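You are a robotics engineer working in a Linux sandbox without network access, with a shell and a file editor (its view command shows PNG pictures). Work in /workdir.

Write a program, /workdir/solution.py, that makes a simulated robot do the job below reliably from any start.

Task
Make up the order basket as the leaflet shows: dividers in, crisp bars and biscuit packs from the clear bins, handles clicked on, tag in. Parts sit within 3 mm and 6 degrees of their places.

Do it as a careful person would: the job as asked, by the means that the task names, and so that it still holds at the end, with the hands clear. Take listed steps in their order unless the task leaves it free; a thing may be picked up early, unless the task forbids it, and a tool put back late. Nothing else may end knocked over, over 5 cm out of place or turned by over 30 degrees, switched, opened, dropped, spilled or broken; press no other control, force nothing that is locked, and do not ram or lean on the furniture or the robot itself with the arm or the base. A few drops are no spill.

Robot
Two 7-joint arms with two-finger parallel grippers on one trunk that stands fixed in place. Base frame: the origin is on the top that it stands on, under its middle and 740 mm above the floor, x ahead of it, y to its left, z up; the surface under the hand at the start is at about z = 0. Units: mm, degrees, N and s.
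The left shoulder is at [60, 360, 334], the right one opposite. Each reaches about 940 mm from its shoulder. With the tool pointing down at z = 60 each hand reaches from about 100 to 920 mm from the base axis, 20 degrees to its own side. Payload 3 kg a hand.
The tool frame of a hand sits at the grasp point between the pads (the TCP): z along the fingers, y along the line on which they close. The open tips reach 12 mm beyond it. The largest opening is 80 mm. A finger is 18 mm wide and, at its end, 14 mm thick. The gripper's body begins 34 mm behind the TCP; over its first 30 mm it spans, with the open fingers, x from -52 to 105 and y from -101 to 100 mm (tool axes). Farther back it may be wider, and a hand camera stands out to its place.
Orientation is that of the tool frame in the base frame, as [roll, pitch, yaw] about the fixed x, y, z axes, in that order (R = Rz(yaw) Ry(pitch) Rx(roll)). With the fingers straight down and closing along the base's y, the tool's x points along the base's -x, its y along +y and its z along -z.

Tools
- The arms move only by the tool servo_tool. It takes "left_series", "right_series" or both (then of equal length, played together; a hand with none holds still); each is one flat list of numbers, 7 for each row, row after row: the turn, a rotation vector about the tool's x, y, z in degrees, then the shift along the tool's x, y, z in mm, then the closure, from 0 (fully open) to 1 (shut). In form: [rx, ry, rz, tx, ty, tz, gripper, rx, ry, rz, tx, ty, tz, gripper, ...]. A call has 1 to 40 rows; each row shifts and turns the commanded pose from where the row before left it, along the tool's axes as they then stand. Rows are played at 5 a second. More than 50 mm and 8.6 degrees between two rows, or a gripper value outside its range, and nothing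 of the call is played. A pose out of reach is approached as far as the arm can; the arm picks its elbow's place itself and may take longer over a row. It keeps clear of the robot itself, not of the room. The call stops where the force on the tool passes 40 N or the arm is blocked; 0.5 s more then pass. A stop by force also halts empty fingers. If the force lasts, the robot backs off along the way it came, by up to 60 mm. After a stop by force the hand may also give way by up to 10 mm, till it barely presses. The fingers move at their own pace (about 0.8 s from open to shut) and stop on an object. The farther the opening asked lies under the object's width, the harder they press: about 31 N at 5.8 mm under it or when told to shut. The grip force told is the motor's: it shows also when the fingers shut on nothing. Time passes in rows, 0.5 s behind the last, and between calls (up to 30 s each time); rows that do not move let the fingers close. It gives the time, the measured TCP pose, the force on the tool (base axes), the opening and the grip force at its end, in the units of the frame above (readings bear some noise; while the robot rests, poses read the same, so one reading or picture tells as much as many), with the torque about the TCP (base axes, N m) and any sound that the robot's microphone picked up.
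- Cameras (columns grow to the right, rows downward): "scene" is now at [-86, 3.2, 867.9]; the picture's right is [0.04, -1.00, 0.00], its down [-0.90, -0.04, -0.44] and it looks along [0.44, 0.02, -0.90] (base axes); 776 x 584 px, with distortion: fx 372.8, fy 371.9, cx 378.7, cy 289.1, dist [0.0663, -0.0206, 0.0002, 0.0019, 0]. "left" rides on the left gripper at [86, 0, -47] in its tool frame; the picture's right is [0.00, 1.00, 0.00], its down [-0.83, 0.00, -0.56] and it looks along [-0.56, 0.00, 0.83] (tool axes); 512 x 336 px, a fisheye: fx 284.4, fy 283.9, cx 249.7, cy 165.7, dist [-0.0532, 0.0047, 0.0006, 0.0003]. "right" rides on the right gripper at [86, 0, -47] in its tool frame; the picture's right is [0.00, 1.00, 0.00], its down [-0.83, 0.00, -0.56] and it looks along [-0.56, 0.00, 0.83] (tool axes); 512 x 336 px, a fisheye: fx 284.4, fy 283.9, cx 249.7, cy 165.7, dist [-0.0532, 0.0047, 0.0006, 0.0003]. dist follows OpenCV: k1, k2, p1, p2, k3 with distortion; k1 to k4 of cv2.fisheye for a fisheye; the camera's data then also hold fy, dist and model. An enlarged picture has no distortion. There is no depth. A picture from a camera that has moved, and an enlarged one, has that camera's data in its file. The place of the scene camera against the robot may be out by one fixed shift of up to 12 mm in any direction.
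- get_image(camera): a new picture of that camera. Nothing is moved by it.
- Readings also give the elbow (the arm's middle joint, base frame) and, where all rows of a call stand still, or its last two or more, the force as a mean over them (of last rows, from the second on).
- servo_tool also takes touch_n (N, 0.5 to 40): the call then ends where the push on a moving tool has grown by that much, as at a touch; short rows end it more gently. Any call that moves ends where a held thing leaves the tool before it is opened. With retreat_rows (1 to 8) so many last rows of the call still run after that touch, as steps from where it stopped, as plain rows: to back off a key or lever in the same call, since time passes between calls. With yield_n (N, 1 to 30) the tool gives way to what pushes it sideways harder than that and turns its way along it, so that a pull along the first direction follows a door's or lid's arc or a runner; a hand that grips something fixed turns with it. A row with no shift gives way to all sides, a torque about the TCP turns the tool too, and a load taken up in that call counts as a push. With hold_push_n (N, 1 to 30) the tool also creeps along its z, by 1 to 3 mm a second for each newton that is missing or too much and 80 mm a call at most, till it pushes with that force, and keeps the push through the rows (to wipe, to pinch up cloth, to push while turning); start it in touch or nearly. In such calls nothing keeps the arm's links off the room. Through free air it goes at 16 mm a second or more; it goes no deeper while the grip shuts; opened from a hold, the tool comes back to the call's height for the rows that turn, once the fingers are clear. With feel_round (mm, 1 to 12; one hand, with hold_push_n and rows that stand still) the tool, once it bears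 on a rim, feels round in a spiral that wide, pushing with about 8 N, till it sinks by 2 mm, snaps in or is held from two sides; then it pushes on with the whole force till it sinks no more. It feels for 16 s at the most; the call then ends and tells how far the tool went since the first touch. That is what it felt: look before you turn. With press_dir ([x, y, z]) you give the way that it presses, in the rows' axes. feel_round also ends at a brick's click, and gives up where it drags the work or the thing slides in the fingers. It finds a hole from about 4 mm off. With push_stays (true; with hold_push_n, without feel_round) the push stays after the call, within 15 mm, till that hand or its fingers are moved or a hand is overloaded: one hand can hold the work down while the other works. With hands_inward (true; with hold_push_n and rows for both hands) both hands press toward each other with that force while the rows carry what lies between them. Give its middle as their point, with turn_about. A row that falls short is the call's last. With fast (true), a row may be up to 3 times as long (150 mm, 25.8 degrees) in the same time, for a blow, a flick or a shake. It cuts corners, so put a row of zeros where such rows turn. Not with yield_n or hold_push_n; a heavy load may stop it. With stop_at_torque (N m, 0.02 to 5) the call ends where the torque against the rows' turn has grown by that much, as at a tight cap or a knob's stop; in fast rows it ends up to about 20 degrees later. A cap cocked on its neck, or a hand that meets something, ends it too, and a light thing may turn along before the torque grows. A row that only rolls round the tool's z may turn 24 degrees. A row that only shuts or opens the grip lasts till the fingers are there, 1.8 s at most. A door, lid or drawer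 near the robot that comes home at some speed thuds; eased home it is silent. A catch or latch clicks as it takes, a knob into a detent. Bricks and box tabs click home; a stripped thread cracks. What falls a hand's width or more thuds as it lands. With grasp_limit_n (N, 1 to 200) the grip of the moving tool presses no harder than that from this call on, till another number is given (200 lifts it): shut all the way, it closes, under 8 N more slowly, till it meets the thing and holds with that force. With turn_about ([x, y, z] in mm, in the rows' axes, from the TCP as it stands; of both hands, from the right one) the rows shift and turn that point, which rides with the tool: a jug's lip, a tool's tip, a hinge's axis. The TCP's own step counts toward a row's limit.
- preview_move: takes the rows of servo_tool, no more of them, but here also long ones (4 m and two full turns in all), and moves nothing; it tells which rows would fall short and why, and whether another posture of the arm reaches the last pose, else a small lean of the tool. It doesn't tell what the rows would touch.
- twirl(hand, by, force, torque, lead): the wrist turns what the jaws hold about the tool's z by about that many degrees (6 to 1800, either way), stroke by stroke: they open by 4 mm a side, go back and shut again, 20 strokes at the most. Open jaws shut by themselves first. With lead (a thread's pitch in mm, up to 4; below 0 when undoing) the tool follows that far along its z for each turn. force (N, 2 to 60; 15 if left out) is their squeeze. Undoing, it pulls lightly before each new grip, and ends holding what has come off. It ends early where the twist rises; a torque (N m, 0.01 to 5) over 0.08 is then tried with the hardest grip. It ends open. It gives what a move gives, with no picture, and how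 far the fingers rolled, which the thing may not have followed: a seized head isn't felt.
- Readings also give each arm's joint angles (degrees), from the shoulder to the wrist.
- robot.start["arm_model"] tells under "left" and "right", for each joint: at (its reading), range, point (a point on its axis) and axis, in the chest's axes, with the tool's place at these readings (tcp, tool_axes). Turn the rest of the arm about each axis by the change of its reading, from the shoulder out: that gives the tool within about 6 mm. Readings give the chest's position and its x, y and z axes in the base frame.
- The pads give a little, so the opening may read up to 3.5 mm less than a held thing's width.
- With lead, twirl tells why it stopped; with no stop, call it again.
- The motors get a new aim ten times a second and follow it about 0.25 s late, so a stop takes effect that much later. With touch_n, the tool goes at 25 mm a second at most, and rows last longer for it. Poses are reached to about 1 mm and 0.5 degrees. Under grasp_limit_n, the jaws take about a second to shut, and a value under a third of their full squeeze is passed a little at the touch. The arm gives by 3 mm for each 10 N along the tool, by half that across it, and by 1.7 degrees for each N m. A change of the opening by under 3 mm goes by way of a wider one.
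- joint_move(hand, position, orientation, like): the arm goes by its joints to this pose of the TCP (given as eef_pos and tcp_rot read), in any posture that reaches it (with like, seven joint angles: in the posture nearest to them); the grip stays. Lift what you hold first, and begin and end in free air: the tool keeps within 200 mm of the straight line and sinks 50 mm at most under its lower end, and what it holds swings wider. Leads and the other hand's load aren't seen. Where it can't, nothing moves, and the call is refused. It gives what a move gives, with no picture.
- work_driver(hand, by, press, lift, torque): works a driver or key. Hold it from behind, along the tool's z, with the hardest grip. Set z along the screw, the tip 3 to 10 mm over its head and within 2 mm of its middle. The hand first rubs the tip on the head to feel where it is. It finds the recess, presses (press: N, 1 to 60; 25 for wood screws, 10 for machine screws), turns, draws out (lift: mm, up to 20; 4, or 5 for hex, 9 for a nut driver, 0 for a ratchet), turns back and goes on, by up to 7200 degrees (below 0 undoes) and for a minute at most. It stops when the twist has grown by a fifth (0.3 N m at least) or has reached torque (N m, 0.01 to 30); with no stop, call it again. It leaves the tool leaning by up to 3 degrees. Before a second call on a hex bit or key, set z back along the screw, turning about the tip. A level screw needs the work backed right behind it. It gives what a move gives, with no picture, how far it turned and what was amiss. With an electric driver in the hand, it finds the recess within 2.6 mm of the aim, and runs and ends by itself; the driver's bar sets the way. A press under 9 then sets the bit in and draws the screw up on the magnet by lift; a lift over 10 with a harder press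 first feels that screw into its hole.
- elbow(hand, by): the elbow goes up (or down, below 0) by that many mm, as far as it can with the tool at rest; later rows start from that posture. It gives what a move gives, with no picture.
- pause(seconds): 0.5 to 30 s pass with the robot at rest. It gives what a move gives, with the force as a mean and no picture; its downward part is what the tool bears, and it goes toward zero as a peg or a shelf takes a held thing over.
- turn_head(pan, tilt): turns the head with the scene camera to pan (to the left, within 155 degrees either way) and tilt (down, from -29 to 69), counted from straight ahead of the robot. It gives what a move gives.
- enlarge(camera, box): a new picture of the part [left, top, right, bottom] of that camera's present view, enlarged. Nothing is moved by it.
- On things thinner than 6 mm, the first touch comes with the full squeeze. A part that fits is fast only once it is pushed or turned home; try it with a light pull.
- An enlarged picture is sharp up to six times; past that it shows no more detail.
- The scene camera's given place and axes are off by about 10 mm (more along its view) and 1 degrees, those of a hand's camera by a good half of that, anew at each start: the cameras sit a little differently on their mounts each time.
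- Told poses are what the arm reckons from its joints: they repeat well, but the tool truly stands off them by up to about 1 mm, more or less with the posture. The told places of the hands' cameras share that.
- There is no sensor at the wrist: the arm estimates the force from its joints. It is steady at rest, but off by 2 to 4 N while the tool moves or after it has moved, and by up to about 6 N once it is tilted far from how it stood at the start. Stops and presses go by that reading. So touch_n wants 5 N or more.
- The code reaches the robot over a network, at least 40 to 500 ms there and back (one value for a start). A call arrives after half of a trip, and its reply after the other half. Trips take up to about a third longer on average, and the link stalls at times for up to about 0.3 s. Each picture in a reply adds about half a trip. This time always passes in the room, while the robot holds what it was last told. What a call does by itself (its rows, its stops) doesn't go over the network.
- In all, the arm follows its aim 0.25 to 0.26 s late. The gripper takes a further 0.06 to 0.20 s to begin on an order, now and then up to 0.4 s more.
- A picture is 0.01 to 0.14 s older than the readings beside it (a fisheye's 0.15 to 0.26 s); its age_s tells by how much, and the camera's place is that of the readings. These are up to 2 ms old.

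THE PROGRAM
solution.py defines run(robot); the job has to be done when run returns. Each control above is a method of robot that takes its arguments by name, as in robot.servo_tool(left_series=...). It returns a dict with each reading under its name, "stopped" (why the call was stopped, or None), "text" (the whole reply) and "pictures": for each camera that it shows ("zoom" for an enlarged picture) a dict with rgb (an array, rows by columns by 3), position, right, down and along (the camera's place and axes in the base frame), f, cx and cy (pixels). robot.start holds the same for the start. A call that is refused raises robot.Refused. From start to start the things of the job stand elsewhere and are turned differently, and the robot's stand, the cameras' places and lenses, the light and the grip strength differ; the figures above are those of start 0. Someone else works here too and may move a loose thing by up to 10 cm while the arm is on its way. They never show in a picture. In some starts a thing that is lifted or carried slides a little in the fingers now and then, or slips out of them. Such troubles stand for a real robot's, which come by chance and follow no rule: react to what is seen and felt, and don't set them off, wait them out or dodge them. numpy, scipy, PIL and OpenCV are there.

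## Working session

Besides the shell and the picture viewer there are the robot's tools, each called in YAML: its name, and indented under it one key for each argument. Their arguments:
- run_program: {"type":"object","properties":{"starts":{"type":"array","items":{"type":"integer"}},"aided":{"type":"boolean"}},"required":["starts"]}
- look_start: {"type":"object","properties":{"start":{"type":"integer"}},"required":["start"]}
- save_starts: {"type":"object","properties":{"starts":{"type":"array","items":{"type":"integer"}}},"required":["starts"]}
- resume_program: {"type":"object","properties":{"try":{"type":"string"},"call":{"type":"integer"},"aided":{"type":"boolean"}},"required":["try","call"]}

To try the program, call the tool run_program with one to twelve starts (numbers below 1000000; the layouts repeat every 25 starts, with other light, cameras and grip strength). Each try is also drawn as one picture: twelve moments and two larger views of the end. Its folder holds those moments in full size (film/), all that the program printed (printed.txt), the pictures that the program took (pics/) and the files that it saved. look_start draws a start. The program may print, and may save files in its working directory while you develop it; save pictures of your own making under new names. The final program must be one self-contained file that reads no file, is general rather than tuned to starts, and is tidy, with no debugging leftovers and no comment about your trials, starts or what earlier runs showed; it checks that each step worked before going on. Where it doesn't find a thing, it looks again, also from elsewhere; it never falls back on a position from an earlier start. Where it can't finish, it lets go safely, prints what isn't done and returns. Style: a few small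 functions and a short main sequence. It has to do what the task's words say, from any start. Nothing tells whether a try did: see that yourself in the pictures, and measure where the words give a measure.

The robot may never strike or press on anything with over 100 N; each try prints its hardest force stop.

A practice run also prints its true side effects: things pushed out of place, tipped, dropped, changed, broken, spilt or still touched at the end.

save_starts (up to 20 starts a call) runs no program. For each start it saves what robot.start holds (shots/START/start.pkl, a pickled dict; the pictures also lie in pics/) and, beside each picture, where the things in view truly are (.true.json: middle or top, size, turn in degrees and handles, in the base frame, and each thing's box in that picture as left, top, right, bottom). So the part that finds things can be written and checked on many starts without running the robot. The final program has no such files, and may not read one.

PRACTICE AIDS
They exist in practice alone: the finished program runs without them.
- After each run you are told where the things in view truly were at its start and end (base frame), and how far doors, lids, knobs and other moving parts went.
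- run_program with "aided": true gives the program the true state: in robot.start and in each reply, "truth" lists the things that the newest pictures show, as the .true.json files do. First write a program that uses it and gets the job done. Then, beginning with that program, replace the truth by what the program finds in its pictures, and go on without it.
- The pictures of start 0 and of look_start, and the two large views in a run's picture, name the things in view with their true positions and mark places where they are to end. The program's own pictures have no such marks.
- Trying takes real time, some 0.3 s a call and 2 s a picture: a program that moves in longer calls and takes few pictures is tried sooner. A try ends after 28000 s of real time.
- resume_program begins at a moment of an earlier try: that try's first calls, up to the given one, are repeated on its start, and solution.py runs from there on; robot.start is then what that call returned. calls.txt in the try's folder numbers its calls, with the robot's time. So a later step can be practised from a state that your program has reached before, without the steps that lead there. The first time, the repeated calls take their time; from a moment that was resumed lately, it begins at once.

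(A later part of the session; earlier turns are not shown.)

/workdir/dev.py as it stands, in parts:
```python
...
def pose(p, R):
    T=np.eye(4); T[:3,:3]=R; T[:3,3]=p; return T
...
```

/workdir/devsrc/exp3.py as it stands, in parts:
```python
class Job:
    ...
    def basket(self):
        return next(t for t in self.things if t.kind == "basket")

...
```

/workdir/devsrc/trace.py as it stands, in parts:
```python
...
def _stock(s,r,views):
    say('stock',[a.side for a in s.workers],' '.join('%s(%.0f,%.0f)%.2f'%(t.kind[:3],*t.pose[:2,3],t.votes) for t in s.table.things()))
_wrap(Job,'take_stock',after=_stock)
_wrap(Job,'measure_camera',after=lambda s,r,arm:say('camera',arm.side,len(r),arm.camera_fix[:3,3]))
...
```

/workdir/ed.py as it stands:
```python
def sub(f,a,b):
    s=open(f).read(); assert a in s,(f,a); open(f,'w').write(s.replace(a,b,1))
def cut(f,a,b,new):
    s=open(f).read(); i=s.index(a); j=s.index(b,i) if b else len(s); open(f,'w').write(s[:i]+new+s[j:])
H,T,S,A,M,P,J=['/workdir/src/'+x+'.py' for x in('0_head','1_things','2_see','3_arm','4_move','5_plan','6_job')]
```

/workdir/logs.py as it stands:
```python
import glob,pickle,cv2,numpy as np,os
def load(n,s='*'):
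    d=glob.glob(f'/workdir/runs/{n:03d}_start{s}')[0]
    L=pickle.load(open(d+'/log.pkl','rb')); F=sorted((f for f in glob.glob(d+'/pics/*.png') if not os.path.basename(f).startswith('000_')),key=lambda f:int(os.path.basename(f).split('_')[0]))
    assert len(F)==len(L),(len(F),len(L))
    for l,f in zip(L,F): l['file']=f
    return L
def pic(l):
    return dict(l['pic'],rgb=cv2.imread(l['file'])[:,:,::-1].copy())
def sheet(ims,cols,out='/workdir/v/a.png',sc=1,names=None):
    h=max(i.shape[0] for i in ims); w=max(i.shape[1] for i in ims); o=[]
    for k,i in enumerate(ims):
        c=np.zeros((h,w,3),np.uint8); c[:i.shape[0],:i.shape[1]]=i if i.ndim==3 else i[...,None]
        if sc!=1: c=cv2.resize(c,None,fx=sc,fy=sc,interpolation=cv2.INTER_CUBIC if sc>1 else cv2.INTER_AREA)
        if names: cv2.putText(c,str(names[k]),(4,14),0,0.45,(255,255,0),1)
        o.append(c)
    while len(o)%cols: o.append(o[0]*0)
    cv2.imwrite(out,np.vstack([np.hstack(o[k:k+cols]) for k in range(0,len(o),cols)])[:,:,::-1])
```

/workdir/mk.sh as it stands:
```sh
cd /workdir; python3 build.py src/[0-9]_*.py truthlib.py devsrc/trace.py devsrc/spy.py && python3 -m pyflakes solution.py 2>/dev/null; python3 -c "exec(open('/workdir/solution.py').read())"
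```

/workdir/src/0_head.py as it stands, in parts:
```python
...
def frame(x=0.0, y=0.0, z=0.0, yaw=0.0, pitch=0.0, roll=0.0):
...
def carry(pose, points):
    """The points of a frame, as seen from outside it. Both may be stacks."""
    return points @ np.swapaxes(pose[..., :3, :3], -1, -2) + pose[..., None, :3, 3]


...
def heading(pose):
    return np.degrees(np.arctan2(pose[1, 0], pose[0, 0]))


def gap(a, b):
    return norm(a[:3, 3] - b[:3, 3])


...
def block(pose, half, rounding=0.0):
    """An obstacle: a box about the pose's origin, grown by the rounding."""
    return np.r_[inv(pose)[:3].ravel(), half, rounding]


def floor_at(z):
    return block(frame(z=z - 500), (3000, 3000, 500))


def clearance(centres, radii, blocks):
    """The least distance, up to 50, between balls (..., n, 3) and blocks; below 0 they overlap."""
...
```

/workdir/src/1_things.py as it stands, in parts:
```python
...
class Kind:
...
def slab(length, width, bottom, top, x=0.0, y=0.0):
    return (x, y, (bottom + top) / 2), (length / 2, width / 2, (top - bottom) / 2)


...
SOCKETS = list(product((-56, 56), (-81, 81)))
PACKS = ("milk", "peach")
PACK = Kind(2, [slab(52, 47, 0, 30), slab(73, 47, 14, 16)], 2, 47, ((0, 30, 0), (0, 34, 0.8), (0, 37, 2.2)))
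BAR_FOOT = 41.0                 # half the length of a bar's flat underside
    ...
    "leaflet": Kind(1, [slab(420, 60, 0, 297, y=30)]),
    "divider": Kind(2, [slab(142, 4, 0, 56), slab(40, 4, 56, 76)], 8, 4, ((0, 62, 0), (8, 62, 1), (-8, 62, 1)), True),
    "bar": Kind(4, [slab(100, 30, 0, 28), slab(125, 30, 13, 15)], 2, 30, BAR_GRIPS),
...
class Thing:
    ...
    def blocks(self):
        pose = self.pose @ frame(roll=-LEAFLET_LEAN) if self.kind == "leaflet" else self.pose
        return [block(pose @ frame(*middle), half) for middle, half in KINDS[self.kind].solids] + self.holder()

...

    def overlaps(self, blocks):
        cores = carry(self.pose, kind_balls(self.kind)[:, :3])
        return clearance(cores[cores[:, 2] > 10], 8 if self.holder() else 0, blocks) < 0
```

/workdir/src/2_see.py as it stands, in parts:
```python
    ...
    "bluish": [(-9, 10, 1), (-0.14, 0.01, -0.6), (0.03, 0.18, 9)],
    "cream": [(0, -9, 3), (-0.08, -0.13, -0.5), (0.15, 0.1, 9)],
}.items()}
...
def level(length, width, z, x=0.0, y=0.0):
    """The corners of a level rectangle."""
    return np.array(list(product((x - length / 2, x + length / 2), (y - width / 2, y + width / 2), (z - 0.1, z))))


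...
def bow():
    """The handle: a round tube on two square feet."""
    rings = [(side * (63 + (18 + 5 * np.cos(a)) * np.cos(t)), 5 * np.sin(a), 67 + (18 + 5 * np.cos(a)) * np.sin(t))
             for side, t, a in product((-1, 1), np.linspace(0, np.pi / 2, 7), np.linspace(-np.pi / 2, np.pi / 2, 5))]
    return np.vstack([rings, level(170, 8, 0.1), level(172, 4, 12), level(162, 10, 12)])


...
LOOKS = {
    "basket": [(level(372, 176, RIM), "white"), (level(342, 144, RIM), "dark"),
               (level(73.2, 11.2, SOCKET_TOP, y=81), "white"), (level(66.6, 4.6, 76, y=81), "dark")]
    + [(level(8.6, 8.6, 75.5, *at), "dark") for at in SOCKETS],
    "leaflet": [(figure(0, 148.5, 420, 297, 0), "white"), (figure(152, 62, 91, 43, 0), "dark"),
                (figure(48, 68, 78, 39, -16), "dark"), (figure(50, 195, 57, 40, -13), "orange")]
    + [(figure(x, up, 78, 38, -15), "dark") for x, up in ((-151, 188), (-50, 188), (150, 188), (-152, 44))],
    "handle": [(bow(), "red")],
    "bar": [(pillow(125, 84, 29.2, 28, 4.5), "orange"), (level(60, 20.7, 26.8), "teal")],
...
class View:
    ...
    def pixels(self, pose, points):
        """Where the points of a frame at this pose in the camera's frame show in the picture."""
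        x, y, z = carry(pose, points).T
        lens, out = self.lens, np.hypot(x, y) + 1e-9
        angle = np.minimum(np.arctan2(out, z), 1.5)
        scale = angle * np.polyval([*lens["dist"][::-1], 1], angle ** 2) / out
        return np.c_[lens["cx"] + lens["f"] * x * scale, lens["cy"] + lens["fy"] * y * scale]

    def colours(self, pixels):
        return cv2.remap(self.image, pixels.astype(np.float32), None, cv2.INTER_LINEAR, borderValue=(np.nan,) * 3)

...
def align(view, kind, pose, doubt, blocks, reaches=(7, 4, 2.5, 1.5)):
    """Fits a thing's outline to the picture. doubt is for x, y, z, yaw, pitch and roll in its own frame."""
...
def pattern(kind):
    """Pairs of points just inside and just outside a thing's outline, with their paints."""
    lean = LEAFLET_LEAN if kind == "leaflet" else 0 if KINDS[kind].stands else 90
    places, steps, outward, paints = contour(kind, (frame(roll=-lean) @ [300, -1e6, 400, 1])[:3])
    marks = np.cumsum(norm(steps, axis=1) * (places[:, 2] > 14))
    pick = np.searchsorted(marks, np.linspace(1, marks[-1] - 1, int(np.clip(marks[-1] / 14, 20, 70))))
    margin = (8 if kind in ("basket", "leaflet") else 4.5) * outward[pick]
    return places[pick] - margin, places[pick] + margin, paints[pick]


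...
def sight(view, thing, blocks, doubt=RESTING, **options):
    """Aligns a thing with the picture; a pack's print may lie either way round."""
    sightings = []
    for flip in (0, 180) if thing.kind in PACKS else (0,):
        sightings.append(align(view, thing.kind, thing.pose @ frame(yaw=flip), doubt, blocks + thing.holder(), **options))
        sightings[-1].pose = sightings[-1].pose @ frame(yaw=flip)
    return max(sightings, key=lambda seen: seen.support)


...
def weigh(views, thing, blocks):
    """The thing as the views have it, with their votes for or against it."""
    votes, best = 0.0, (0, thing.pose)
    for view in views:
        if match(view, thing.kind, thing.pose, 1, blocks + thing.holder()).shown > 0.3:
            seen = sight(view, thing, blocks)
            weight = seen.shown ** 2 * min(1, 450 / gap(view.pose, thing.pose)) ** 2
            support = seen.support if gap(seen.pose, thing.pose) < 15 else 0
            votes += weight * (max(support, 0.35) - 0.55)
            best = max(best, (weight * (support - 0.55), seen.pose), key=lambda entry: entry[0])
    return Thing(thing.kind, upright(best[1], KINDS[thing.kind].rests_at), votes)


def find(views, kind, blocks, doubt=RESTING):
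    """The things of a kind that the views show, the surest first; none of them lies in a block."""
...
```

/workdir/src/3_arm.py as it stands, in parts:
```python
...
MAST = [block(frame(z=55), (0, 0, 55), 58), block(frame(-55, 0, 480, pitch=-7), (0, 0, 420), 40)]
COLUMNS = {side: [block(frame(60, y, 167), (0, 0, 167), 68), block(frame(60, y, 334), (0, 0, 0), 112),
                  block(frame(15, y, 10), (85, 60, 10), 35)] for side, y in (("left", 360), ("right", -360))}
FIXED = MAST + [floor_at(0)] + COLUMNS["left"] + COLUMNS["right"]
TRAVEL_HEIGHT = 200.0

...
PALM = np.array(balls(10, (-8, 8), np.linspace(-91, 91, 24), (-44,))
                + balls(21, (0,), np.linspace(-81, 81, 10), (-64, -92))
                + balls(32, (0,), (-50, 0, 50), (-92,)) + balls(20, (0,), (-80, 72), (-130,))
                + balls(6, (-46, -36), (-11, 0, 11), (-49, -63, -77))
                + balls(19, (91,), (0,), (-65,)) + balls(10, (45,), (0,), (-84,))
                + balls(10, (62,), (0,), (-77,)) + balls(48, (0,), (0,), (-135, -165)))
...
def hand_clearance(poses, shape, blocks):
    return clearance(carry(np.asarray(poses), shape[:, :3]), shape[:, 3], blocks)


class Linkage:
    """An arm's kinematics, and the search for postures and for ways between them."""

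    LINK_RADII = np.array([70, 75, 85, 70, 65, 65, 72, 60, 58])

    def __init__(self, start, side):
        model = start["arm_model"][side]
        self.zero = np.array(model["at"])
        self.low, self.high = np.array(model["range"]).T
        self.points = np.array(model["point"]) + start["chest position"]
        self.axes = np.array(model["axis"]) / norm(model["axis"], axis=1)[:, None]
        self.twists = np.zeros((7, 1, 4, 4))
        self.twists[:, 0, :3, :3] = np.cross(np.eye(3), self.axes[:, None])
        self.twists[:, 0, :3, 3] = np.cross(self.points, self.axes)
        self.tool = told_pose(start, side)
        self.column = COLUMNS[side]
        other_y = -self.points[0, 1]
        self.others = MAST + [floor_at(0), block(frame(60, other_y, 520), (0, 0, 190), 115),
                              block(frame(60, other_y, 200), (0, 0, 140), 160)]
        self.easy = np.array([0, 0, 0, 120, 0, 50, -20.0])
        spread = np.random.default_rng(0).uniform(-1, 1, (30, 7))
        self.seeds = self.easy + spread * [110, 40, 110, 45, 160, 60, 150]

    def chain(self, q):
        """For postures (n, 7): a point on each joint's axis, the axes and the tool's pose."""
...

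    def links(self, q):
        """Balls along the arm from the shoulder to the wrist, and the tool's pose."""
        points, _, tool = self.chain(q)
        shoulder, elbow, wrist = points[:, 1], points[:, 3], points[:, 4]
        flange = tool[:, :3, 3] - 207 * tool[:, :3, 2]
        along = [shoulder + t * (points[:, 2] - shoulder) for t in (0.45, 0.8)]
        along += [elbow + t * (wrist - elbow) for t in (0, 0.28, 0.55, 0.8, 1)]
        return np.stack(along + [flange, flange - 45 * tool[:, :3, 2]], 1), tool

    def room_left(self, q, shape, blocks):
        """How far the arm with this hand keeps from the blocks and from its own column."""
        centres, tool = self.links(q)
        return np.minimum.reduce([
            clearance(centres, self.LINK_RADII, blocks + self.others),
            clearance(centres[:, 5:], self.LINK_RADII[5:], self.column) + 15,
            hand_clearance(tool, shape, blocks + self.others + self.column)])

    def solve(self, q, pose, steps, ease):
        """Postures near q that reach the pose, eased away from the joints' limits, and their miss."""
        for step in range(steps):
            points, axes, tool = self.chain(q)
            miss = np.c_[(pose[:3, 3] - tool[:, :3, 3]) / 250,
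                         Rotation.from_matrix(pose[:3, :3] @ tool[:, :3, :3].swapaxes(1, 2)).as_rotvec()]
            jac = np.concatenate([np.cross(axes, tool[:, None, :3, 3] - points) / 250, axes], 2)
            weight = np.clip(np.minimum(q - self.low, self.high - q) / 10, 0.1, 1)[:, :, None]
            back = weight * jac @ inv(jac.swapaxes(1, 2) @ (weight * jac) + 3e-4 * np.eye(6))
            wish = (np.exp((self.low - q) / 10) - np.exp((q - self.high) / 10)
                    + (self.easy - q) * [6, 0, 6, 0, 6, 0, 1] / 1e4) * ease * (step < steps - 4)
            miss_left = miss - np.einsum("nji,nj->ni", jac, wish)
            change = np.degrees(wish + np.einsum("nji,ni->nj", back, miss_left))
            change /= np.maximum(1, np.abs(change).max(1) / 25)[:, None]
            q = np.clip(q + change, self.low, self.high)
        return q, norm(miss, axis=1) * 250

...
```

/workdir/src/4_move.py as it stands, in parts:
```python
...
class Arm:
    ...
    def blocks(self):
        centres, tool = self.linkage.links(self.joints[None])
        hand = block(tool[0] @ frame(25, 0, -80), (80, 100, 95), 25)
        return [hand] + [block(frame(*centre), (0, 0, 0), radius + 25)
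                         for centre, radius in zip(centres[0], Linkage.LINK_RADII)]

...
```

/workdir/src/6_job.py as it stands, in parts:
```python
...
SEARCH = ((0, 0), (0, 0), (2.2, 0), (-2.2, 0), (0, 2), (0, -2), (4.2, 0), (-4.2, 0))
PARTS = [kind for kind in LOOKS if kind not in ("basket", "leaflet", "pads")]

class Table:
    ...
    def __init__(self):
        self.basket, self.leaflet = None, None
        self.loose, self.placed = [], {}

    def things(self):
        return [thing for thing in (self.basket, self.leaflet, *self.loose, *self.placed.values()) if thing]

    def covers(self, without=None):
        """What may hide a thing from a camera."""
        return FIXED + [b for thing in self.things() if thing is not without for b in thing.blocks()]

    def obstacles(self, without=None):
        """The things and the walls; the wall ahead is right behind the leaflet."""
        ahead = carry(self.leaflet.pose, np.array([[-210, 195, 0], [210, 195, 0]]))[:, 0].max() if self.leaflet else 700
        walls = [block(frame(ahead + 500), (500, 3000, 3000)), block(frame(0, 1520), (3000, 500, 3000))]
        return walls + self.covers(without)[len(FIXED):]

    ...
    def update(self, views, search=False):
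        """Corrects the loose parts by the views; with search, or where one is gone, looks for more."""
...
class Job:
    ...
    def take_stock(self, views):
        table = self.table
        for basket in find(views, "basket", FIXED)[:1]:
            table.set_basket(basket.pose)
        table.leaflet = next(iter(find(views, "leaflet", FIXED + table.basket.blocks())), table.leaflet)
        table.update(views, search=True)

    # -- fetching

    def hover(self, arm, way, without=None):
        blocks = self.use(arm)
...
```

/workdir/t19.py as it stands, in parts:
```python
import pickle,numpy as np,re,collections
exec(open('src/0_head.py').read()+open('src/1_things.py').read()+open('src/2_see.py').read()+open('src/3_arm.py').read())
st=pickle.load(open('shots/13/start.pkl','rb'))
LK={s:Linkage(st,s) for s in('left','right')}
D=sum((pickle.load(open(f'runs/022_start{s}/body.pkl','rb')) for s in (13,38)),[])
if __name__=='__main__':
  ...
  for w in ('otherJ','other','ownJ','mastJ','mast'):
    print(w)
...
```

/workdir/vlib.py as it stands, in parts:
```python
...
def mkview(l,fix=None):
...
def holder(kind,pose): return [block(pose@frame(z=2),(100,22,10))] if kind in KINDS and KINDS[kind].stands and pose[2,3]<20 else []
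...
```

View /workdir/runs/021_start106/pics/000_scene.png

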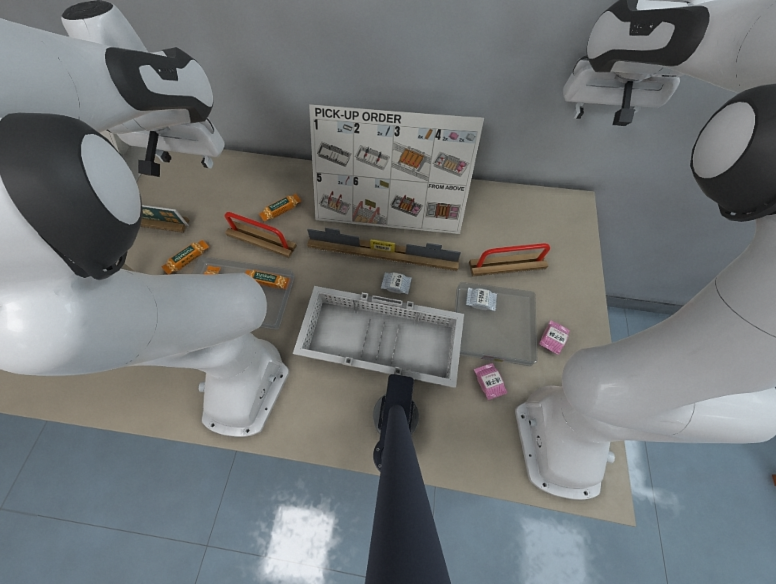

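```bash
cd /workdir && cat > t22.py <<'EOF'
import json,glob,numpy as np,pickle,re,collections
JOB=('basket','crisp','biscuit','handle','tag','leaflet','divider','bin')
A=collections.defaultdict(dict)
for s in range(40):
    for f in glob.glob(f'shots/{s}/pics/*.true.json'):
        J=json.load(open(f))
        for t in (J if isinstance(J,list) else J['things']): A[s%25].setdefault((t['name'],round(t['centre'][0]/40),round(t['centre'][1]/40)),t)
for f in glob.glob('runs/*/log.pkl'):
    s=int(re.search(r'start(\d+)',f)[1])
    if '022' in f: continue
    for e in pickle.load(open(f,'rb'))[:14]:
        for t in e['truth'] or []: A[s%25].setdefault((t['name'],round(t['centre'][0]/40),round(t['centre'][1]/40)),t)
for s in range(25):
    T=list(A[s].values())
    tag=[t for t in T if 'tag' in t['name'] or t['name']=='divider holder']
    y0=tag[0]['centre'][1] if tag else np.nan; x0=tag[0]['centre'][0] if tag else np.nan
    bars=[(int(t['centre'][0]),int(t['centre'][1]-y0)) for t in T if t['name']=='crisp bar' and t['centre'][1]-y0>430]
    print(s,'tag',int(x0),int(y0),bars,[(t['name'][:8],int(t['centre'][0]),int(t['centre'][1]-y0),int(t['yaw']),[int(v) for v in t['size']]) for t in T if not any(j in t['name'] for j in JOB) and abs(t['centre'][1]-y0)<760 and t['foot_top_z'][1]>35])
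EOF
python3 t22.py | sed 's/, /,/g' | cut -c1-330
```

```text
0 tag 487 63 [(334,433)] [('grooved ',260,552,90,[20,20,184]),('grooved ',260,622,-90,[20,20,184])]
1 tag 488 116 [(395,509)] []
2 tag 503 -192 [] [('grooved ',260,557,90,[20,20,184]),('name boa',475,677,-90,[256,4,72]),('grooved ',260,627,-90,[20,20,184])]
3 tag 458 -376 [] [('grooved ',260,541,90,[20,20,184]),('grooved ',260,611,-90,[20,20,184]),('name boa',475,661,-90,[256,4,72])]
4 tag 469 20 [] []
5 tag 472 -86 [] []
6 tag 427 96 [(241,436),(324,528)] [('grooved ',210,569,90,[20,20,184]),('grooved ',210,639,-90,[20,20,184])]
7 tag 485 -59 [(345,465)] [('grooved ',260,644,-90,[20,20,184]),('grooved ',260,574,90,[20,20,184])]
8 tag 499 -190 [(386,498)] []
9 tag 493 -195 [(326,438)] [('grooved ',260,560,90,[20,20,184]),('name boa',475,680,-90,[256,4,72]),('grooved ',260,630,-90,[20,20,184])]
10 tag 509 115 [(376,505)] []
11 tag 491 -290 [(207,434)] []
12 tag 482 -82 [(325,434)] []
13 tag 479 -399 [(320,446)] [('grooved ',260,564,90,[20,20,184]),('name boa',475,684,-90,[256,4,72]),('grooved ',260,634,-90,[20,20,184])]
14 tag 452 -179 [] []
15 tag 438 -552 [(292,460),(372,513)] []
16 tag 448 -345 [(350,497)] [('name boa',425,680,-90,[256,4,72]),('grooved ',210,560,90,[20,20,184])]
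17 tag 488 -412 [(305,488),(300,431)] []
18 tag 510 -390 [(326,458)] []
19 tag 506 -509 [] [('name boa',475,694,-90,[256,4,72])]
20 tag 457 -86 [(405,486)] [('grooved ',260,621,-90,[20,20,184]),('name boa',475,671,-90,[256,4,72])]
21 tag 503 -489 [(167,449)] [('name boa',475,674,-90,[256,4,72])]
22 tag 456 124 [(372,518)] []
23 tag 474 -303 [(318,442)] []
24 tag 465 111 [(292,433)] []
```

```bash
cd /workdir && rm -f v/a.png; python3 -c "
from logs import *
ims=[];nm=[]
for r,s in ((21,106),(21,107),(21,109),(21,113),(19,103)):
    k=0
    for e in load(r,s):
        if any('grooved' in t['name'] for t in e['truth'] or []) and k<2 and 'sweep' in e['tag']: ims.append(pic(e)['rgb']); nm.append('%d %d %s'%(s,e['n'],e['cam'])); k+=1
print(nm); sheet(ims[:9],3,names=nm)
"
```

```text
['106 13 left', '106 20 right', '107 12 left', '109 8 left', '109 12 left', '113 6 left', '113 8 left', '103 6 left', '103 8 left']
```

View /workdir/v/a.png

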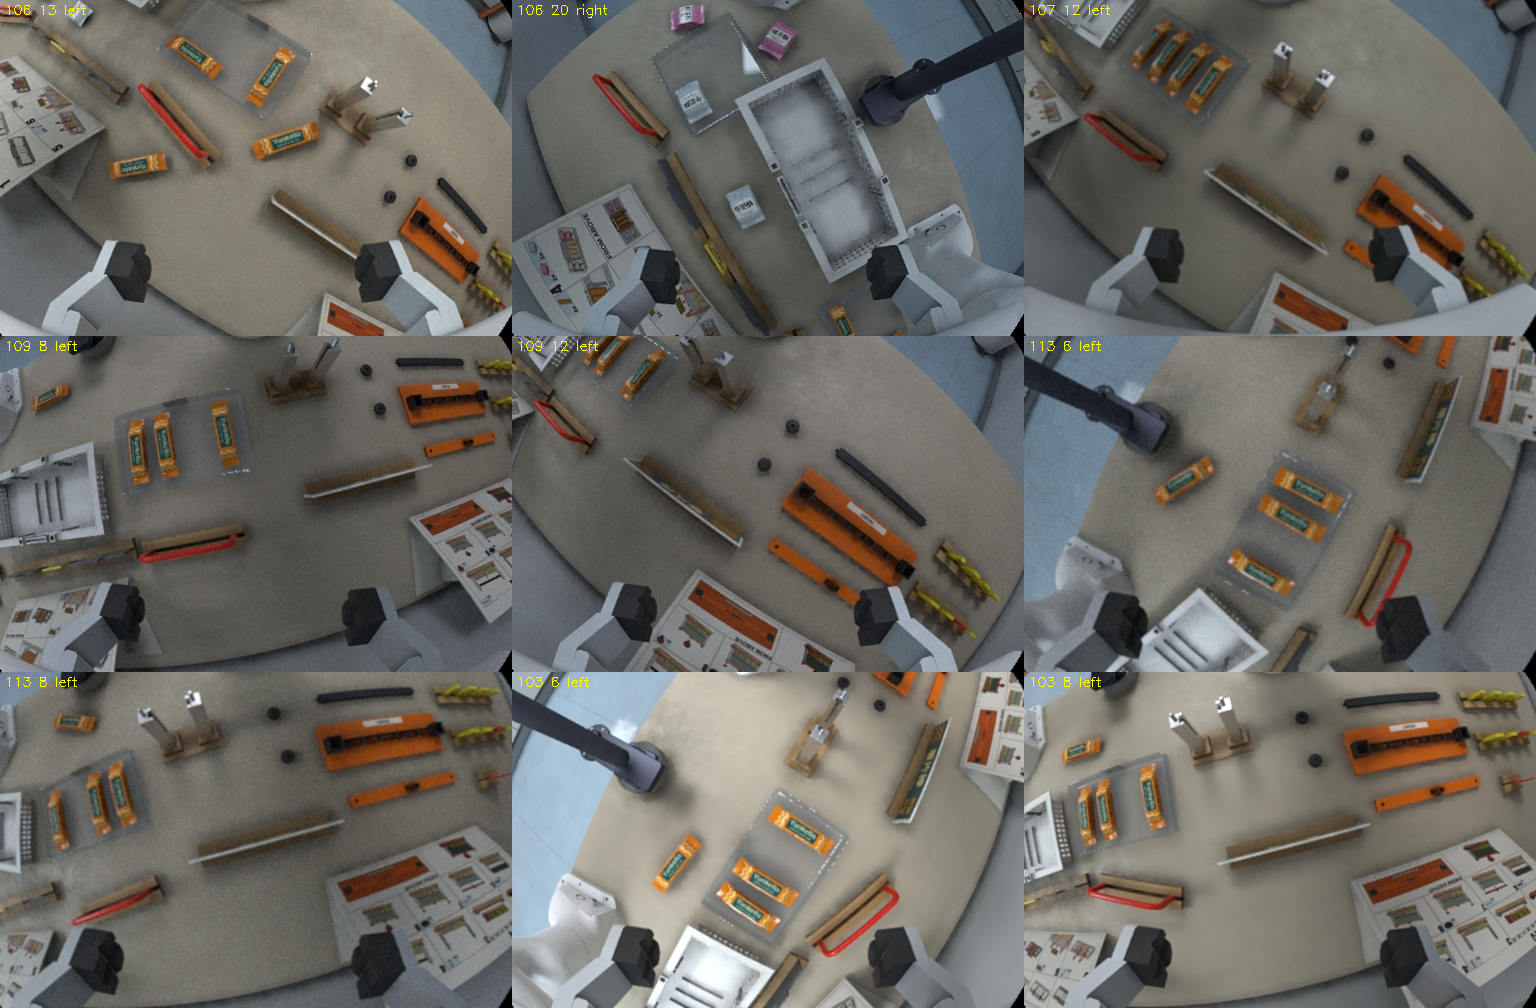

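```bash
cd /workdir && cat vlib.py | head -40; cat >> t22.py <<'EOF'
print('----')
for s in (3,9,13,16,6,20):
    print(s,[(t['name'],t['centre'],t['size'],t['yaw']) for t in A[s].values() if any(k in t['name'] for k in('post','board','stand')) ])
EOF
python3 t22.py | sed -n '/----/,$p' | sed 's/\.0//g; s/, /,/g' | cut -c1-500; rm -f v/a.png; python3 -c "
from logs import *
ims=[];nm=[]
for r,s in ((21,106),(21,107),(21,109),(21,113),(19,103),(17,9),(17,2),(16,7)):
    k=0
    for e in load(r,s):
        T=[t for t in e['truth'] or [] if 'grooved' in t['name']]
        if len(T)==2 and k<2 and 'sweep' in e['tag']:
            b=np.array([t['box'] for t in T]); c=((b[:,:2].min(0)+b[:,2:].max(0))/2).astype(int); im=np.pad(pic(e)['rgb'],((70,70),(70,70),(0,0)))
            if 30<c[0]<480 and 25<c[1]<300: ims.append(im[c[1]+10:c[1]+130,c[0]+10:c[0]+130]); nm.append('%d %d'%(s,e['n'])); k+=1
sheet(ims[:12],4,names=nm,sc=2.6)
"
```

```text
import pickle,sys,time,os
from logs import *
for f in ('src/0_head.py','src/1_things.py','src/2_see.py','src/3_arm.py','src/4_move.py','src/5_plan.py','src/6_job.py','truthlib.py'): exec(compile(open('/workdir/'+f).read(),f,'exec'))
np.set_printoptions(precision=2,suppress=True,linewidth=170)
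def fingers(tool,opening):
    return [block(tool@frame(0,s*(opening/2+8),0),(11,9,13),1) for s in(-1,1)]+[block(tool@frame(0,s*(opening/2+20),-22),(11,14,16),1) for s in(-1,1)]+[block(tool@frame(0,0,-60),(21,105,26),1)]
def mkview(l,fix=None):
    tool=told_pose(l['read'],l['name'])
    return View(pic(l),l.get('extra',{}).get('fix',np.eye(4)) if fix is None else fix,tool,l['read'][l['name']+'_opening'])
def draw(view,im,kind,pose,col=(0,255,0),sc=1,s=None):
    seen=inv(view.pose)@pose; P=contour(kind,inv(seen)[:3,3])[0]
    for p in view.pixels(seen,P): cv2.circle(im,tuple(np.round((p+.5)*sc*16-8).astype(int).tolist()),8,col,-1,cv2.LINE_AA,4)
    if s:
        for p in s.matches[2]: cv2.circle(im,tuple(np.round((p+.5)*sc*16-8).astype(int).tolist()),8,(255,0,255),-1,cv2.LINE_AA,4)
def err(a,b,sym=180):
    e=inv(b)@a; return np.r_[e[:3,3],(heading(e)+sym/2)%sym-sym/2]
def truths(l): return [t for t in map(true_thing,l['truth']) if t]
def shotlog(s,c):
    import json
    st=pickle.load(open(f'/workdir/shots/{s}/start.pkl','rb'))
    return dict(name=c,tag='start',read=st,pic={k:v for k,v in st['pictures'][c].items() if k!='rgb'},file=f'/workdir/shots/{s}/pics/000_{c}.png',truth=json.load(open(f'/workdir/shots/{s}/pics/000_{c}.true.json'))['things'])
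def holder(kind,pose): return [block(pose@frame(z=2),(100,22,10))] if kind in KINDS and KINDS[kind].stands and pose[2,3]<20 else []
def zof(kind): return 8 if kind in KINDS and KINDS[kind].stands else 2 if kind in('bar',)+PACKS else 0
----
3 [('grooved post',[260,165,100],[20,20,184],90),('grooved post',[260,235,100],[20,20,184],-90),('name board',[475,285,44],[256,4,72],-90)]
9 [('grooved post',[260,365,100],[20,20,184],90),('name board',[475,485,44],[256,4,72],-90),('grooved post',[260,435,100],[20,20,184],-90)]
13 [('grooved post',[260,165,100],[20,20,184],90),('name board',[475,285,44],[256,4,72],-90),('grooved post',[260,235,100],[20,20,184],-90)]
16 [('name board',[425,335,44],[256,4,72],-90),('name board holder',[425,335,10],[240,44,20],-90),('grooved post',[210,215,100],[20,20,184],90)]
6 [('grooved post',[210,665,100],[20,20,184],90),('grooved post',[210,735,100],[20,20,184],-90)]
20 [('grooved post',[260,535,100],[20,20,184],-90),('name board',[475,585,44],[256,4,72],-90)]Traceback (most recent call last):
  File "<string>", line 9, in <module>
    b=np.array([t['box'] for t in T]); c=((b[:,:2].min(0)+b[:,2:].max(0))/2).astype(int); im=np.pad(pic(e)['rgb'],((70,70),(70,70),(0,0)))
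                ~^^^^^^^
KeyError: 'box'
```

View /workdir/v/a.png

```text
The path /workdir/v/a.png does not exist. Please provide a valid path.
```

```bash
cd /workdir && rm -f v/a.png; cat > t23.py <<'EOF'
from vlib import *
ims=[];nm=[]
for r,s in ((21,106),(21,107),(21,109),(21,113),(19,103),(17,9),(17,2),(16,7)):
    k=0; L=load(r,s); fix={c:[e['extra']['fix'] for e in L if e['cam']==c][-1] for c in('left','right')}
    for e in L:
        T=[t for t in e['truth'] or [] if 'grooved' in t['name']]
        if len(T)==2 and k<2 and 'sweep' in e['tag']:
            v=mkview(e,fix[e['cam']]); m=np.mean([t['centre'] for t in T],0); P=frame(*m[:2],0,90)
            c=v.pixels(inv(v.pose),m[None])[0].astype(int); im=np.pad(pic(e)['rgb'],((70,70),(70,70),(0,0)))
            if 30<c[0]<480 and 25<c[1]<300:
                im=cv2.resize(im[c[1]+10:c[1]+130,c[0]+10:c[0]+130],None,fx=3,fy=3,interpolation=cv2.INTER_CUBIC)
                pts=np.vstack([level(110,44,20),level(20,20,192,35),level(20,20,192,-35)])
                for p in v.pixels(inv(v.pose)@P,pts): cv2.circle(im,tuple(((p-c+60.5)*3).astype(int).tolist()),1,(0,255,0),-1)
                ims.append(im); nm.append('%d %d'%(s,e['n'])); k+=1
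                col=lambda pts:np.nanmedian(v.colours(v.pixels(inv(v.pose)@P,np.array(pts,float))[None])[0],0)
                print(s,'wood',col([(x,y,20) for x in(-50,-15,0,15,50) for y in(-17,17)]),'table',col([(x,y,0) for x in(-70,0,70) for y in(-45,45)]),'top',col([(x+a,b,192) for x in(-35,35) for a in(-7,7) for b in(-7,7)]))
sheet(ims[:8],4,names=nm)
EOF
python3 t23.py
```

```text
106 wood [ 0.13 -0.17 -0.26] table [ 0.04 -0.07  0.03] top [ 0.03 -0.06  0.14]
107 wood [ 0.14 -0.2  -0.34] table [ 0.06 -0.1  -0.06] top [ 0.05 -0.09 -0.03]
113 wood [ 0.17 -0.25 -0.27] table [ 0.06 -0.1   0.03] top [ 0.04 -0.07 -0.22]
103 wood [ 0.17 -0.25 -0.3 ] table [ 0.06 -0.1   0.04] top [ 0.05 -0.06 -0.27]
7 wood [ 0.11 -0.17 -0.11] table [ 0.02 -0.06  0.21] top [ 0.01 -0.06  0.19]
```

View /workdir/v/a.png

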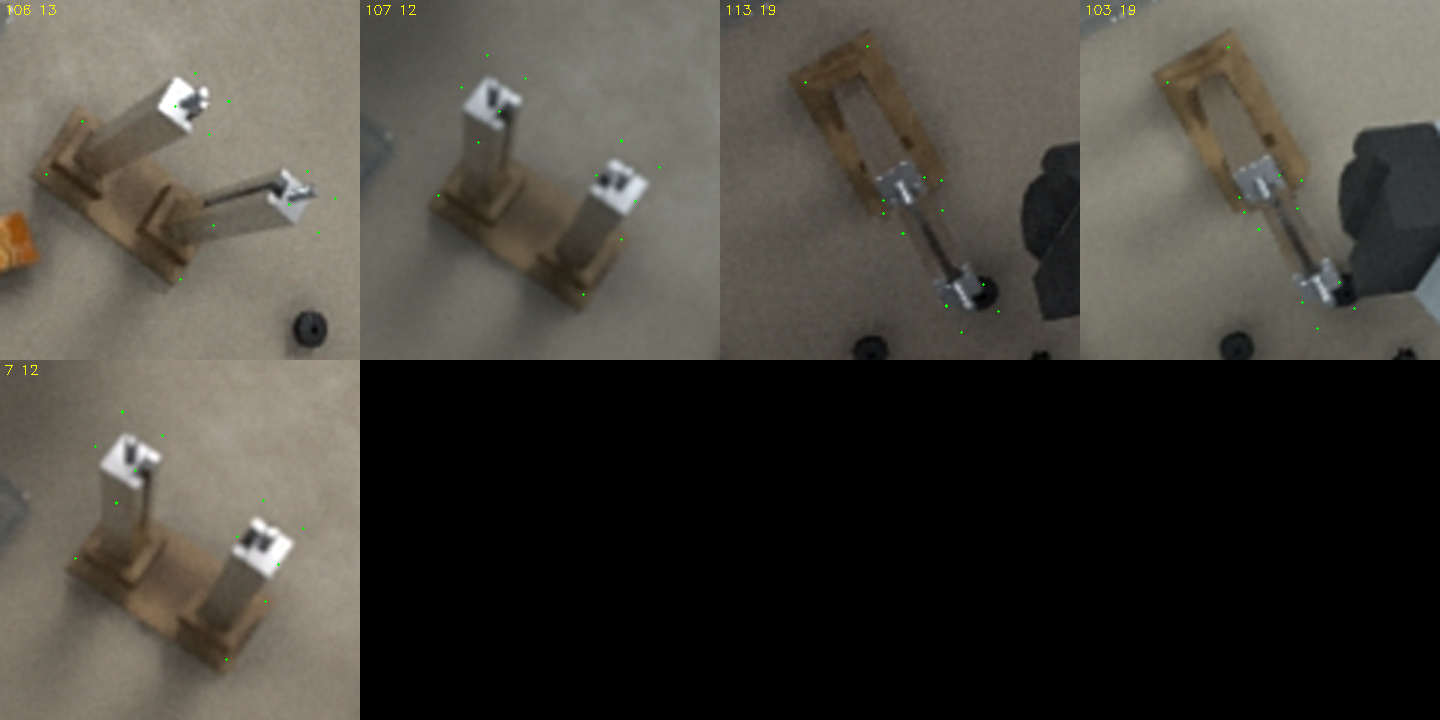

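```bash
cd /workdir && cat > e1.py <<'EOF'
from ed import *
sub(T,'''    "divider": Kind(2,''','''    "posts": Kind(1, [slab(122, 56, 0, 30)] + [slab(24, 24, 10, 195, x) for x in (-35, 35)]),
    "board": Kind(1, [slab(240, 44, 0, 20), slab(258, 6, 20, 82)]),
    "divider": Kind(2,''')
sub(T,'''PACKS = ("milk", "peach")''','''PACKS = ("milk", "peach")
BYSTANDERS = ("posts", "board")     # tall things of the next job on the table''')
sub(S,'''    "cream": [''','''    "wood": [(4, -4, -1), (0.07, -0.38, -0.9), (0.26, -0.11, 0.2)],
    "cream": [''')
sub(S,'''    "handle": [(bow()''','''    "posts": [(np.vstack([level(122, 56, 0.1), level(122, 56, 8)]), "wood")],
    "board": [(np.vstack([level(240, 44, 0.1), level(240, 44, 20)]), "wood")],
    "handle": [(bow()''')
sub(S,'''(places[:, 2] > 14))''','''((places[:, 2] > 14) | (kind in BYSTANDERS)))''')
sub(S,'''        sightings.append(align(view, thing.kind, thing.pose @ frame(yaw=flip), doubt, blocks + thing.holder(), **options))''','''        sightings.append(align(view, thing.kind, thing.pose @ frame(yaw=flip), doubt, blocks + thing.cover(), **options))''')
sub(S,'''blocks + thing.holder()).shown''','''blocks + thing.cover()).shown''')
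sub(T,'''    def overlaps(''','''    def cover(self):
        """What hides a part of its outline."""
        return self.blocks()[1:] if self.kind in BYSTANDERS else self.holder()

    def overlaps(''')
sub(J,'''PARTS = [kind for kind in LOOKS if kind not in ("basket", "leaflet", "pads")]''','''PARTS = ("handle", "bar", "peach", "milk", "tag", "divider")''')
EOF
python3 e1.py; cat > t24.py <<'EOF'
from vlib import *
import glob,re
for d in sorted(glob.glob('runs/01[3-9]_*/log.pkl')+glob.glob('runs/02[01]_*/log.pkl')):
    r,s=map(int,re.search(r'(\d+)_start(\d+)',d).groups())
    try: L=load(r,s)
    except Exception: continue
    if not L or 'fix' not in L[-1].get('extra',{}): continue
    fix={c:[e['extra']['fix'] for e in L if e['cam']==c][-1] for c in('left','right')}
    first=[e for e in L if 'sweep' in e['tag'] or 'measure_camera' in e['tag']]
    V=[mkview(e,fix[e['cam']]) for e in first if not np.allclose(fix[e['cam']],np.eye(4))]
    later=[e for e in L if e not in first] if 0 else L[len(first):]
    if not later: continue
    cov=FIXED+[b for k,p in later[0]['extra']['things'] for b in Thing(k,p).blocks()]
    t=time.time(); print(r,s,len(V),[(k,[(*np.round(t.pose[:2,3]).astype(int).tolist(),round(heading(t.pose)),round(t.votes,2)) for t in find(V,k,cov)]) for k in BYSTANDERS],'%.1f'%(time.time()-t),flush=True)
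EOF
python3 t24.py 2>&1 | sed 's/np.float64//g'
```

```text
15 7 7 [('posts', [(260, 553, -90, (0.18))]), ('board', [(475, 636, -90, (0.49)), (447, -411, -90, (0.17)), (529, 295, -88, (0.11))])] 7.8
15 9 15 [('posts', [(260, 402, -90, (0.5)), (482, 427, -90, (0.05))]), ('board', [(476, 485, -90, (0.63)), (253, 1105, -90, (0.05))])] 17.5
16 2 7 [('posts', [(259, 403, -90, (0.36)), (481, 429, -90, (0.05))]), ('board', [(475, 485, -90, (0.51)), (452, 164, -94, (0.23)), (249, 1107, -90, (0.06))])] 7.0
16 3 8 [('posts', [(260, 201, -90, (0.36))]), ('board', [(459, -469, -88, (0.56)), (543, -710, -89, (0.07))])] 8.5
16 7 15 [('posts', [(260, 553, -90, (0.19))]), ('board', [(470, -149, -96, (1.08)), (476, 636, -90, (0.49)), (446, -368, -89, (0.46)), (532, 338, -88, (0.19))])] 20.0
16 9 15 [('posts', [(261, 402, -90, (0.46))]), ('board', [(476, 486, -90, (0.6))])] 17.6
17 2 7 [('posts', [(259, 403, -90, (0.29)), (247, 1051, -85, (0.05)), (481, 429, -90, (0.04))]), ('board', [(475, 485, -90, (0.52)), (449, 122, -94, (0.23)), (249, 1106, -90, (0.05))])] 7.6
17 3 8 [('posts', [(261, 202, -90, (0.38))]), ('board', [(544, -754, -89, (0.11))])] 8.5
17 7 7 [('posts', [(260, 554, -90, (0.19))]), ('board', [(476, 638, -90, (0.48)), (447, -411, -90, (0.19)), (529, 297, -88, (0.12))])] 7.5
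17 9 15 [('posts', [(260, 402, -90, (0.46))]), ('board', [(476, 486, -90, (0.61)), (248, 1105, -90, (0.05))])] 16.9
18 9 15 [('posts', [(261, 402, -90, (0.46))]), ('board', [(476, 487, -90, (0.62)), (512, 109, -92, (0.09)), (249, 1108, -90, (0.05))])] 15.4
19 103 8 [('posts', [(259, 202, -90, (0.38))]), ('board', [])] 8.3
19 106 15 [('posts', [(211, 700, -90, (0.22))]), ('board', [(425, 785, -90, (0.32)), (432, -226, -74, (0.28))])] 14.4
20 100 7 [('posts', [(261, 655, -91, (0.15))]), ('board', [(476, 737, -90, (0.44)), (447, -287, -94, (0.08)), (453, -245, -94, (0.05))])] 6.6
21 106 8 [('posts', []), ('board', [])] 7.7
21 107 15 [('posts', [(261, 549, -90, (0.26))]), ('board', [(476, 637, -90, (0.52))])] 14.7
21 109 15 [('posts', [(261, 402, -90, (0.47)), (482, 433, -89, (0.05))]), ('board', [(476, 486, -90, (0.6)), (512, 113, -92, (0.1)), (250, 1106, -90, (0.06))])] 16.0
21 113 8 [('posts', [(261, 203, -90, (0.37))]), ('board', [(476, 292, -90, (0.21)), (522, -4, -83, (0.05))])] 9.4
```

```bash
cd /workdir && cat > e2.py <<'EOF'
from ed import *
cut(A,'COLUMNS = {','TRAVEL_HEIGHT','''SHOULDER = [block(frame(), (70, 0, 0), 60), block(frame(z=-167), (0, 0, 167), 60)]      # x along its hinge
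FIXED = MAST + [floor_at(0)] + [part for y in (360, -360) for part in (
    block(frame(60, y, 167), (0, 0, 167), 68), block(frame(60, y, 334), (0, 0, 0), 90),
    block(frame(15, y, 10), (85, 60, 10), 35))]
''')
sub(A,'''    LINK_RADII = np.array([70, 75, 85, 70, 65, 65, 72, 60, 58])
''','''    LINK_RADII = np.array([70, 75, 85, 70, 62, 55, 52, 52, 55, 50])
''')
cut(A,'''        self.column = COLUMNS[side]''','''        self.easy =''','''        other_y = -self.points[0, 1]
        self.others = MAST + [block(frame(60, other_y, 334), (70, 0, 0), 90),
                              block(frame(60, other_y, 350), (0, 0, 350), 90)]
''')
cut(A,'''    def links(self, q):''','''    def solve(''','''    def links(self, q):
        """Balls along the arm from the shoulder to the wrist, the shoulder's pose and the tool's."""
        points, axes, tool = self.chain(q)
        shoulder, elbow, wrist = points[:, 1], points[:, 3], points[:, 4]
        flange = tool[:, :3, 3] - 207 * tool[:, :3, 2]
        along = [shoulder + t * (points[:, 2] - shoulder) for t in (0.45, 0.8)]
        along += [elbow + t * (wrist - elbow) for t in (0, 0.28, 0.55, 0.85)]
        along += [wrist - 75 * axes[:, 5], wrist + 25 * axes[:, 5], flange, flange - 45 * tool[:, :3, 2]]
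        swung = [frame(*self.points[0], np.degrees(np.arctan2(y, x))) for x, y, _ in axes[:, 1]]
        return np.stack(along, 1), np.array(swung), tool

    def room_left(self, q, shape, blocks):
        """How far the arm with this hand keeps from the blocks, and from where it would be too near the robot."""
        centres, swung, tool = self.links(q)
        far_end = np.concatenate([centres[:, 5:], carry(tool, PALM[:, :3])], 1)
        radii = np.r_[self.LINK_RADII[5:], PALM[:, 3]]
        return np.minimum.reduce([
            clearance(centres, self.LINK_RADII, blocks + self.others + [floor_at(0)]),
            hand_clearance(tool, shape, blocks + FIXED), clearance(far_end, radii, self.others),
            clearance(carry(inv(swung), far_end), radii, SHOULDER) - 26])

''')
sub(M,'''        centres, tool = self.linkage.links(''','''        centres, _, tool = self.linkage.links(''')
sub(J,'''        self.loose, self.placed = [], {}
''','''        self.loose, self.placed, self.bystanders = [], {}, []
''')
sub(J,'''        return walls + self.covers(without)[len(FIXED):]''','''        return walls + self.covers(without)[len(FIXED):] + [b for thing in self.bystanders for b in thing.blocks()]''')
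sub(J,'''        table.update(views, search=True)

    # -- fetching''','''        table.update(views, search=True)
        for kind in {*BYSTANDERS} - {thing.kind for thing in table.bystanders}:
            table.bystanders += [thing for thing in find(views, kind, FIXED) if gap(thing.pose, table.basket.pose) > 520][:1]

    # -- fetching''')
sub('devsrc/trace.py',"for t in s.table.things()))\n_wrap(Job,'take","for t in s.table.bystanders+s.table.things()))\n_wrap(Job,'take")
EOF
python3 e2.py; sh mk.sh; cat > t21.py <<'EOF'
from t19 import *
import collections
R=collections.defaultdict(list)
for d in D:
    if d['what'].endswith('J') or 'would meet' in d['text']:
        R[d['what']].append(int(LK[d['side']].room_left(d['q'][None],PALM[-2:],[floor_at(0)])[0]))
for k,v in R.items(): print(k,sorted(v))
q=np.array([[96.1,-72.3,-60.3,163.7,-54.4,95.5,9.0]]); lk=LK['right']; P=lk.chain(q)[2][0]
for k in range(0,200,25):
    q,m=lk.solve(q,P@frame(z=k),9,0); print(k,lk.room_left(q,PALM[-2:],[floor_at(0)]).round(),end=' ')
print()
for s,q in (('right',[73.8, 40.3, -2.2, 74.8, 1.6, 64.9, -15.6]),('right',[56.9, 42.4, 22.0, 74.2, -16.1, 66.4, -186.9]),('right',[42.3, 28.2, 31.2, 104.7, -16.5, 37.1, -185.0]),('right',[70.6, 53.9, 0.7, 50.9, -0.6, 75.2, 68.5]),('left',[71.7, 51.3, 0.3, 55.2, -0.2, 73.5, 26.5]),('right',[56.8, 45.2, 22.3, 69.6, -16.8, 68.4, -97.8]),('left',[54.4, 56.1, 34.1, 53.9, -28.5, 76.9, 37.4])):
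    print(LK[s].room_left(np.array([q]),PALM[-2:],[floor_at(0)]).round(),LK[s].chain(np.array([q]))[2][0,:3,3].round(),end=' ')
EOF
python3 t21.py; cat plan_test.py t18.py
```

```text
otherJ [-27, -25, -23, -22, -22, -21, -21, -18, -18, -17, -16, -15, -14, -12, -11, -8, -8, -7, -7, -6, -4, -3, -3, -2, 0, 0, 0, 0, 0, 1, 6, 17, 24]
other [-18, -16, -16, -14, -14, -13, -12, -12, -11, -10, -9, -8, -8, -8, -6, -6, -4, -2, -2, -1, 0, 1, 1, 1, 1, 2, 3, 4, 6, 6, 6, 7, 7, 8, 9]
ownJ [-26, -25, -17, -9, -8, -4, -3, 1, 9, 9]
own [-27, -27, -24, -21, -21, -20, -19, -18, -17, -17, -16, -13, -13, -12, -11, -11, -11, -11, -10, -9, -7, -7, -7, -7, -6, -4, 0, 0, 1, 6, 7, 8, 9, 10, 11, 12, 14, 15]
mastJ [-42, -39, -18]
mast [-38, -34, -27, -19]
0 [24.] 25 [24.] 50 [14.] 75 [2.] 100 [-7.] 125 [-12.] 150 [-13.] 175 [-10.] 
[-34.] [285. 343. 227.] [-34.] [286. 343. 227.] [-1.] [282. 295. 227.] [-4.] [316. 382. 228.] [-9.] [ 302. -379.  230.] [24.] [297. 350. 227.] [4.] [ 302. -380.  230.] from vlib import *
import json
def alltruth(s):
    th=[]
    for ss in (s,s+25):
      for c in ['scene','left','right']:
        try: d=json.load(open(f'shots/{ss}/pics/000_{c}.true.json'))
        except: continue
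        for t in d['things']:
            if not any(o['name']==t['name'] and norm(np.subtract(o['centre'],t['centre']))<15 for o in th): th.append(t)
    return th
class R: pass
if __name__=='__main__':
  for s in map(int,sys.argv[1:]):
    r=R(); r.start=pickle.load(open(f'shots/{s}/start.pkl','rb')); W=[x for x in map(true_thing,alltruth(s)) if x]
    arms=[Arm(r,h) for h in('right','left')]
    for a in arms: a.joints=PARKED
    T=Table(); T.basket=[t for t in W if t.kind=='basket'][0]; B=T.basket.pose
    T.leaflet=min([t for t in W if t.kind=='leaflet']+[Thing('leaflet',frame(560,B[1,3]+150,0,-90))],key=lambda t:abs(t.pose[1,3]-B[1,3]))
    if abs(T.leaflet.pose[1,3]-B[1,3]-150)<1: T.leaflet.pose=frame(530 if s==15 else 575,B[1,3],0,-90)
    T.loose=[t for t in W if t.kind in PARTS]
    arms=[a for a in arms if norm(B[:2,3]-a.linkage.points[0,:2])<700]
    print('==',s,[a.side for a in arms]); T0=time.time()
    for step,(kind,place) in enumerate(ORDER):
        t0=time.time(); todo=T.candidates(kind)
        if not todo: T.placed[step]=Thing(kind,T.place(step)); continue
        p=plan_carry({a:0 for a in arms},todo,T.landing(step),T.obstacles,[])
        if not p: print(kind,'NO PLAN',[t.pose[:2,3].tolist() for t in todo],'%.1fs'%(time.time()-t0)); th=todo[0]
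        else:
            th,h=p.grasp[:2]
            if any(p.grasp[3:]) or h.width>70 or p.cost-(0 if KINDS[kind].stands else 4)>3 or len(sys.argv)==2: print(kind,th.pose[:2,3],p.arm.side[0],'cost %.1f pick %.1f'%(p.cost,p.way.cost),'hold',h.grip[[0,2],3],h.pitch,h.width,p.grasp[2:],'%.1fs'%(time.time()-t0))
        T.loose.remove(th); T.placed[step]=Thing(kind,T.place(step))
from vlib import *
import json,types
# can every placed bar and pack be drawn?
for s in (0,2,3,11,13,15,16,17,18,19,21,23):
    st=pickle.load(open(f'shots/{s}/start.pkl','rb')); T={}
    for f in glob.glob(f'shots/{s}/pics/*.true.json'):
        for t in json.load(open(f))['things']: T[t['name'],tuple(t['centre'])]=t
    th=[t for t in map(true_thing,T.values()) if t]
    tb=Table(); tb.basket=[t for t in th if t.kind=='basket'][0]; tb.leaflet=next((t for t in th if t.kind=='leaflet'),None); tb.loose=[t for t in th if t.kind in('handle','tag')]
    arms=[Arm(types.SimpleNamespace(start=st),sd) for sd in('right','left')]; arms=[a for a in arms if norm(tb.basket.pose[:2,3]-a.linkage.points[0,:2])<700]
    o=[]; t0=time.time()
    for k in range(10):
        tb.placed[k]=Thing(ORDER[k][0],tb.place(k))
        if k<2: continue
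        th_=Thing(ORDER[k][0],tb.place(k)@frame(4,{2:5,3:-5}.get(k,1),0,1)); bl=tb.obstacles(tb.placed[k])
        try:
            a,w,tool=best_way({a:0 for a in arms},ways_to_draw(th_,tb.place(k),bl,[]),bl); o.append('%s%.0f'%(a.side[0],np.degrees(np.arccos(-tool[2,2]))))
        except Trouble: o.append('---')
    print(s,tb.basket.pose[:2,3],len(arms),*o,'%.0fs'%(time.time()-t0))
```

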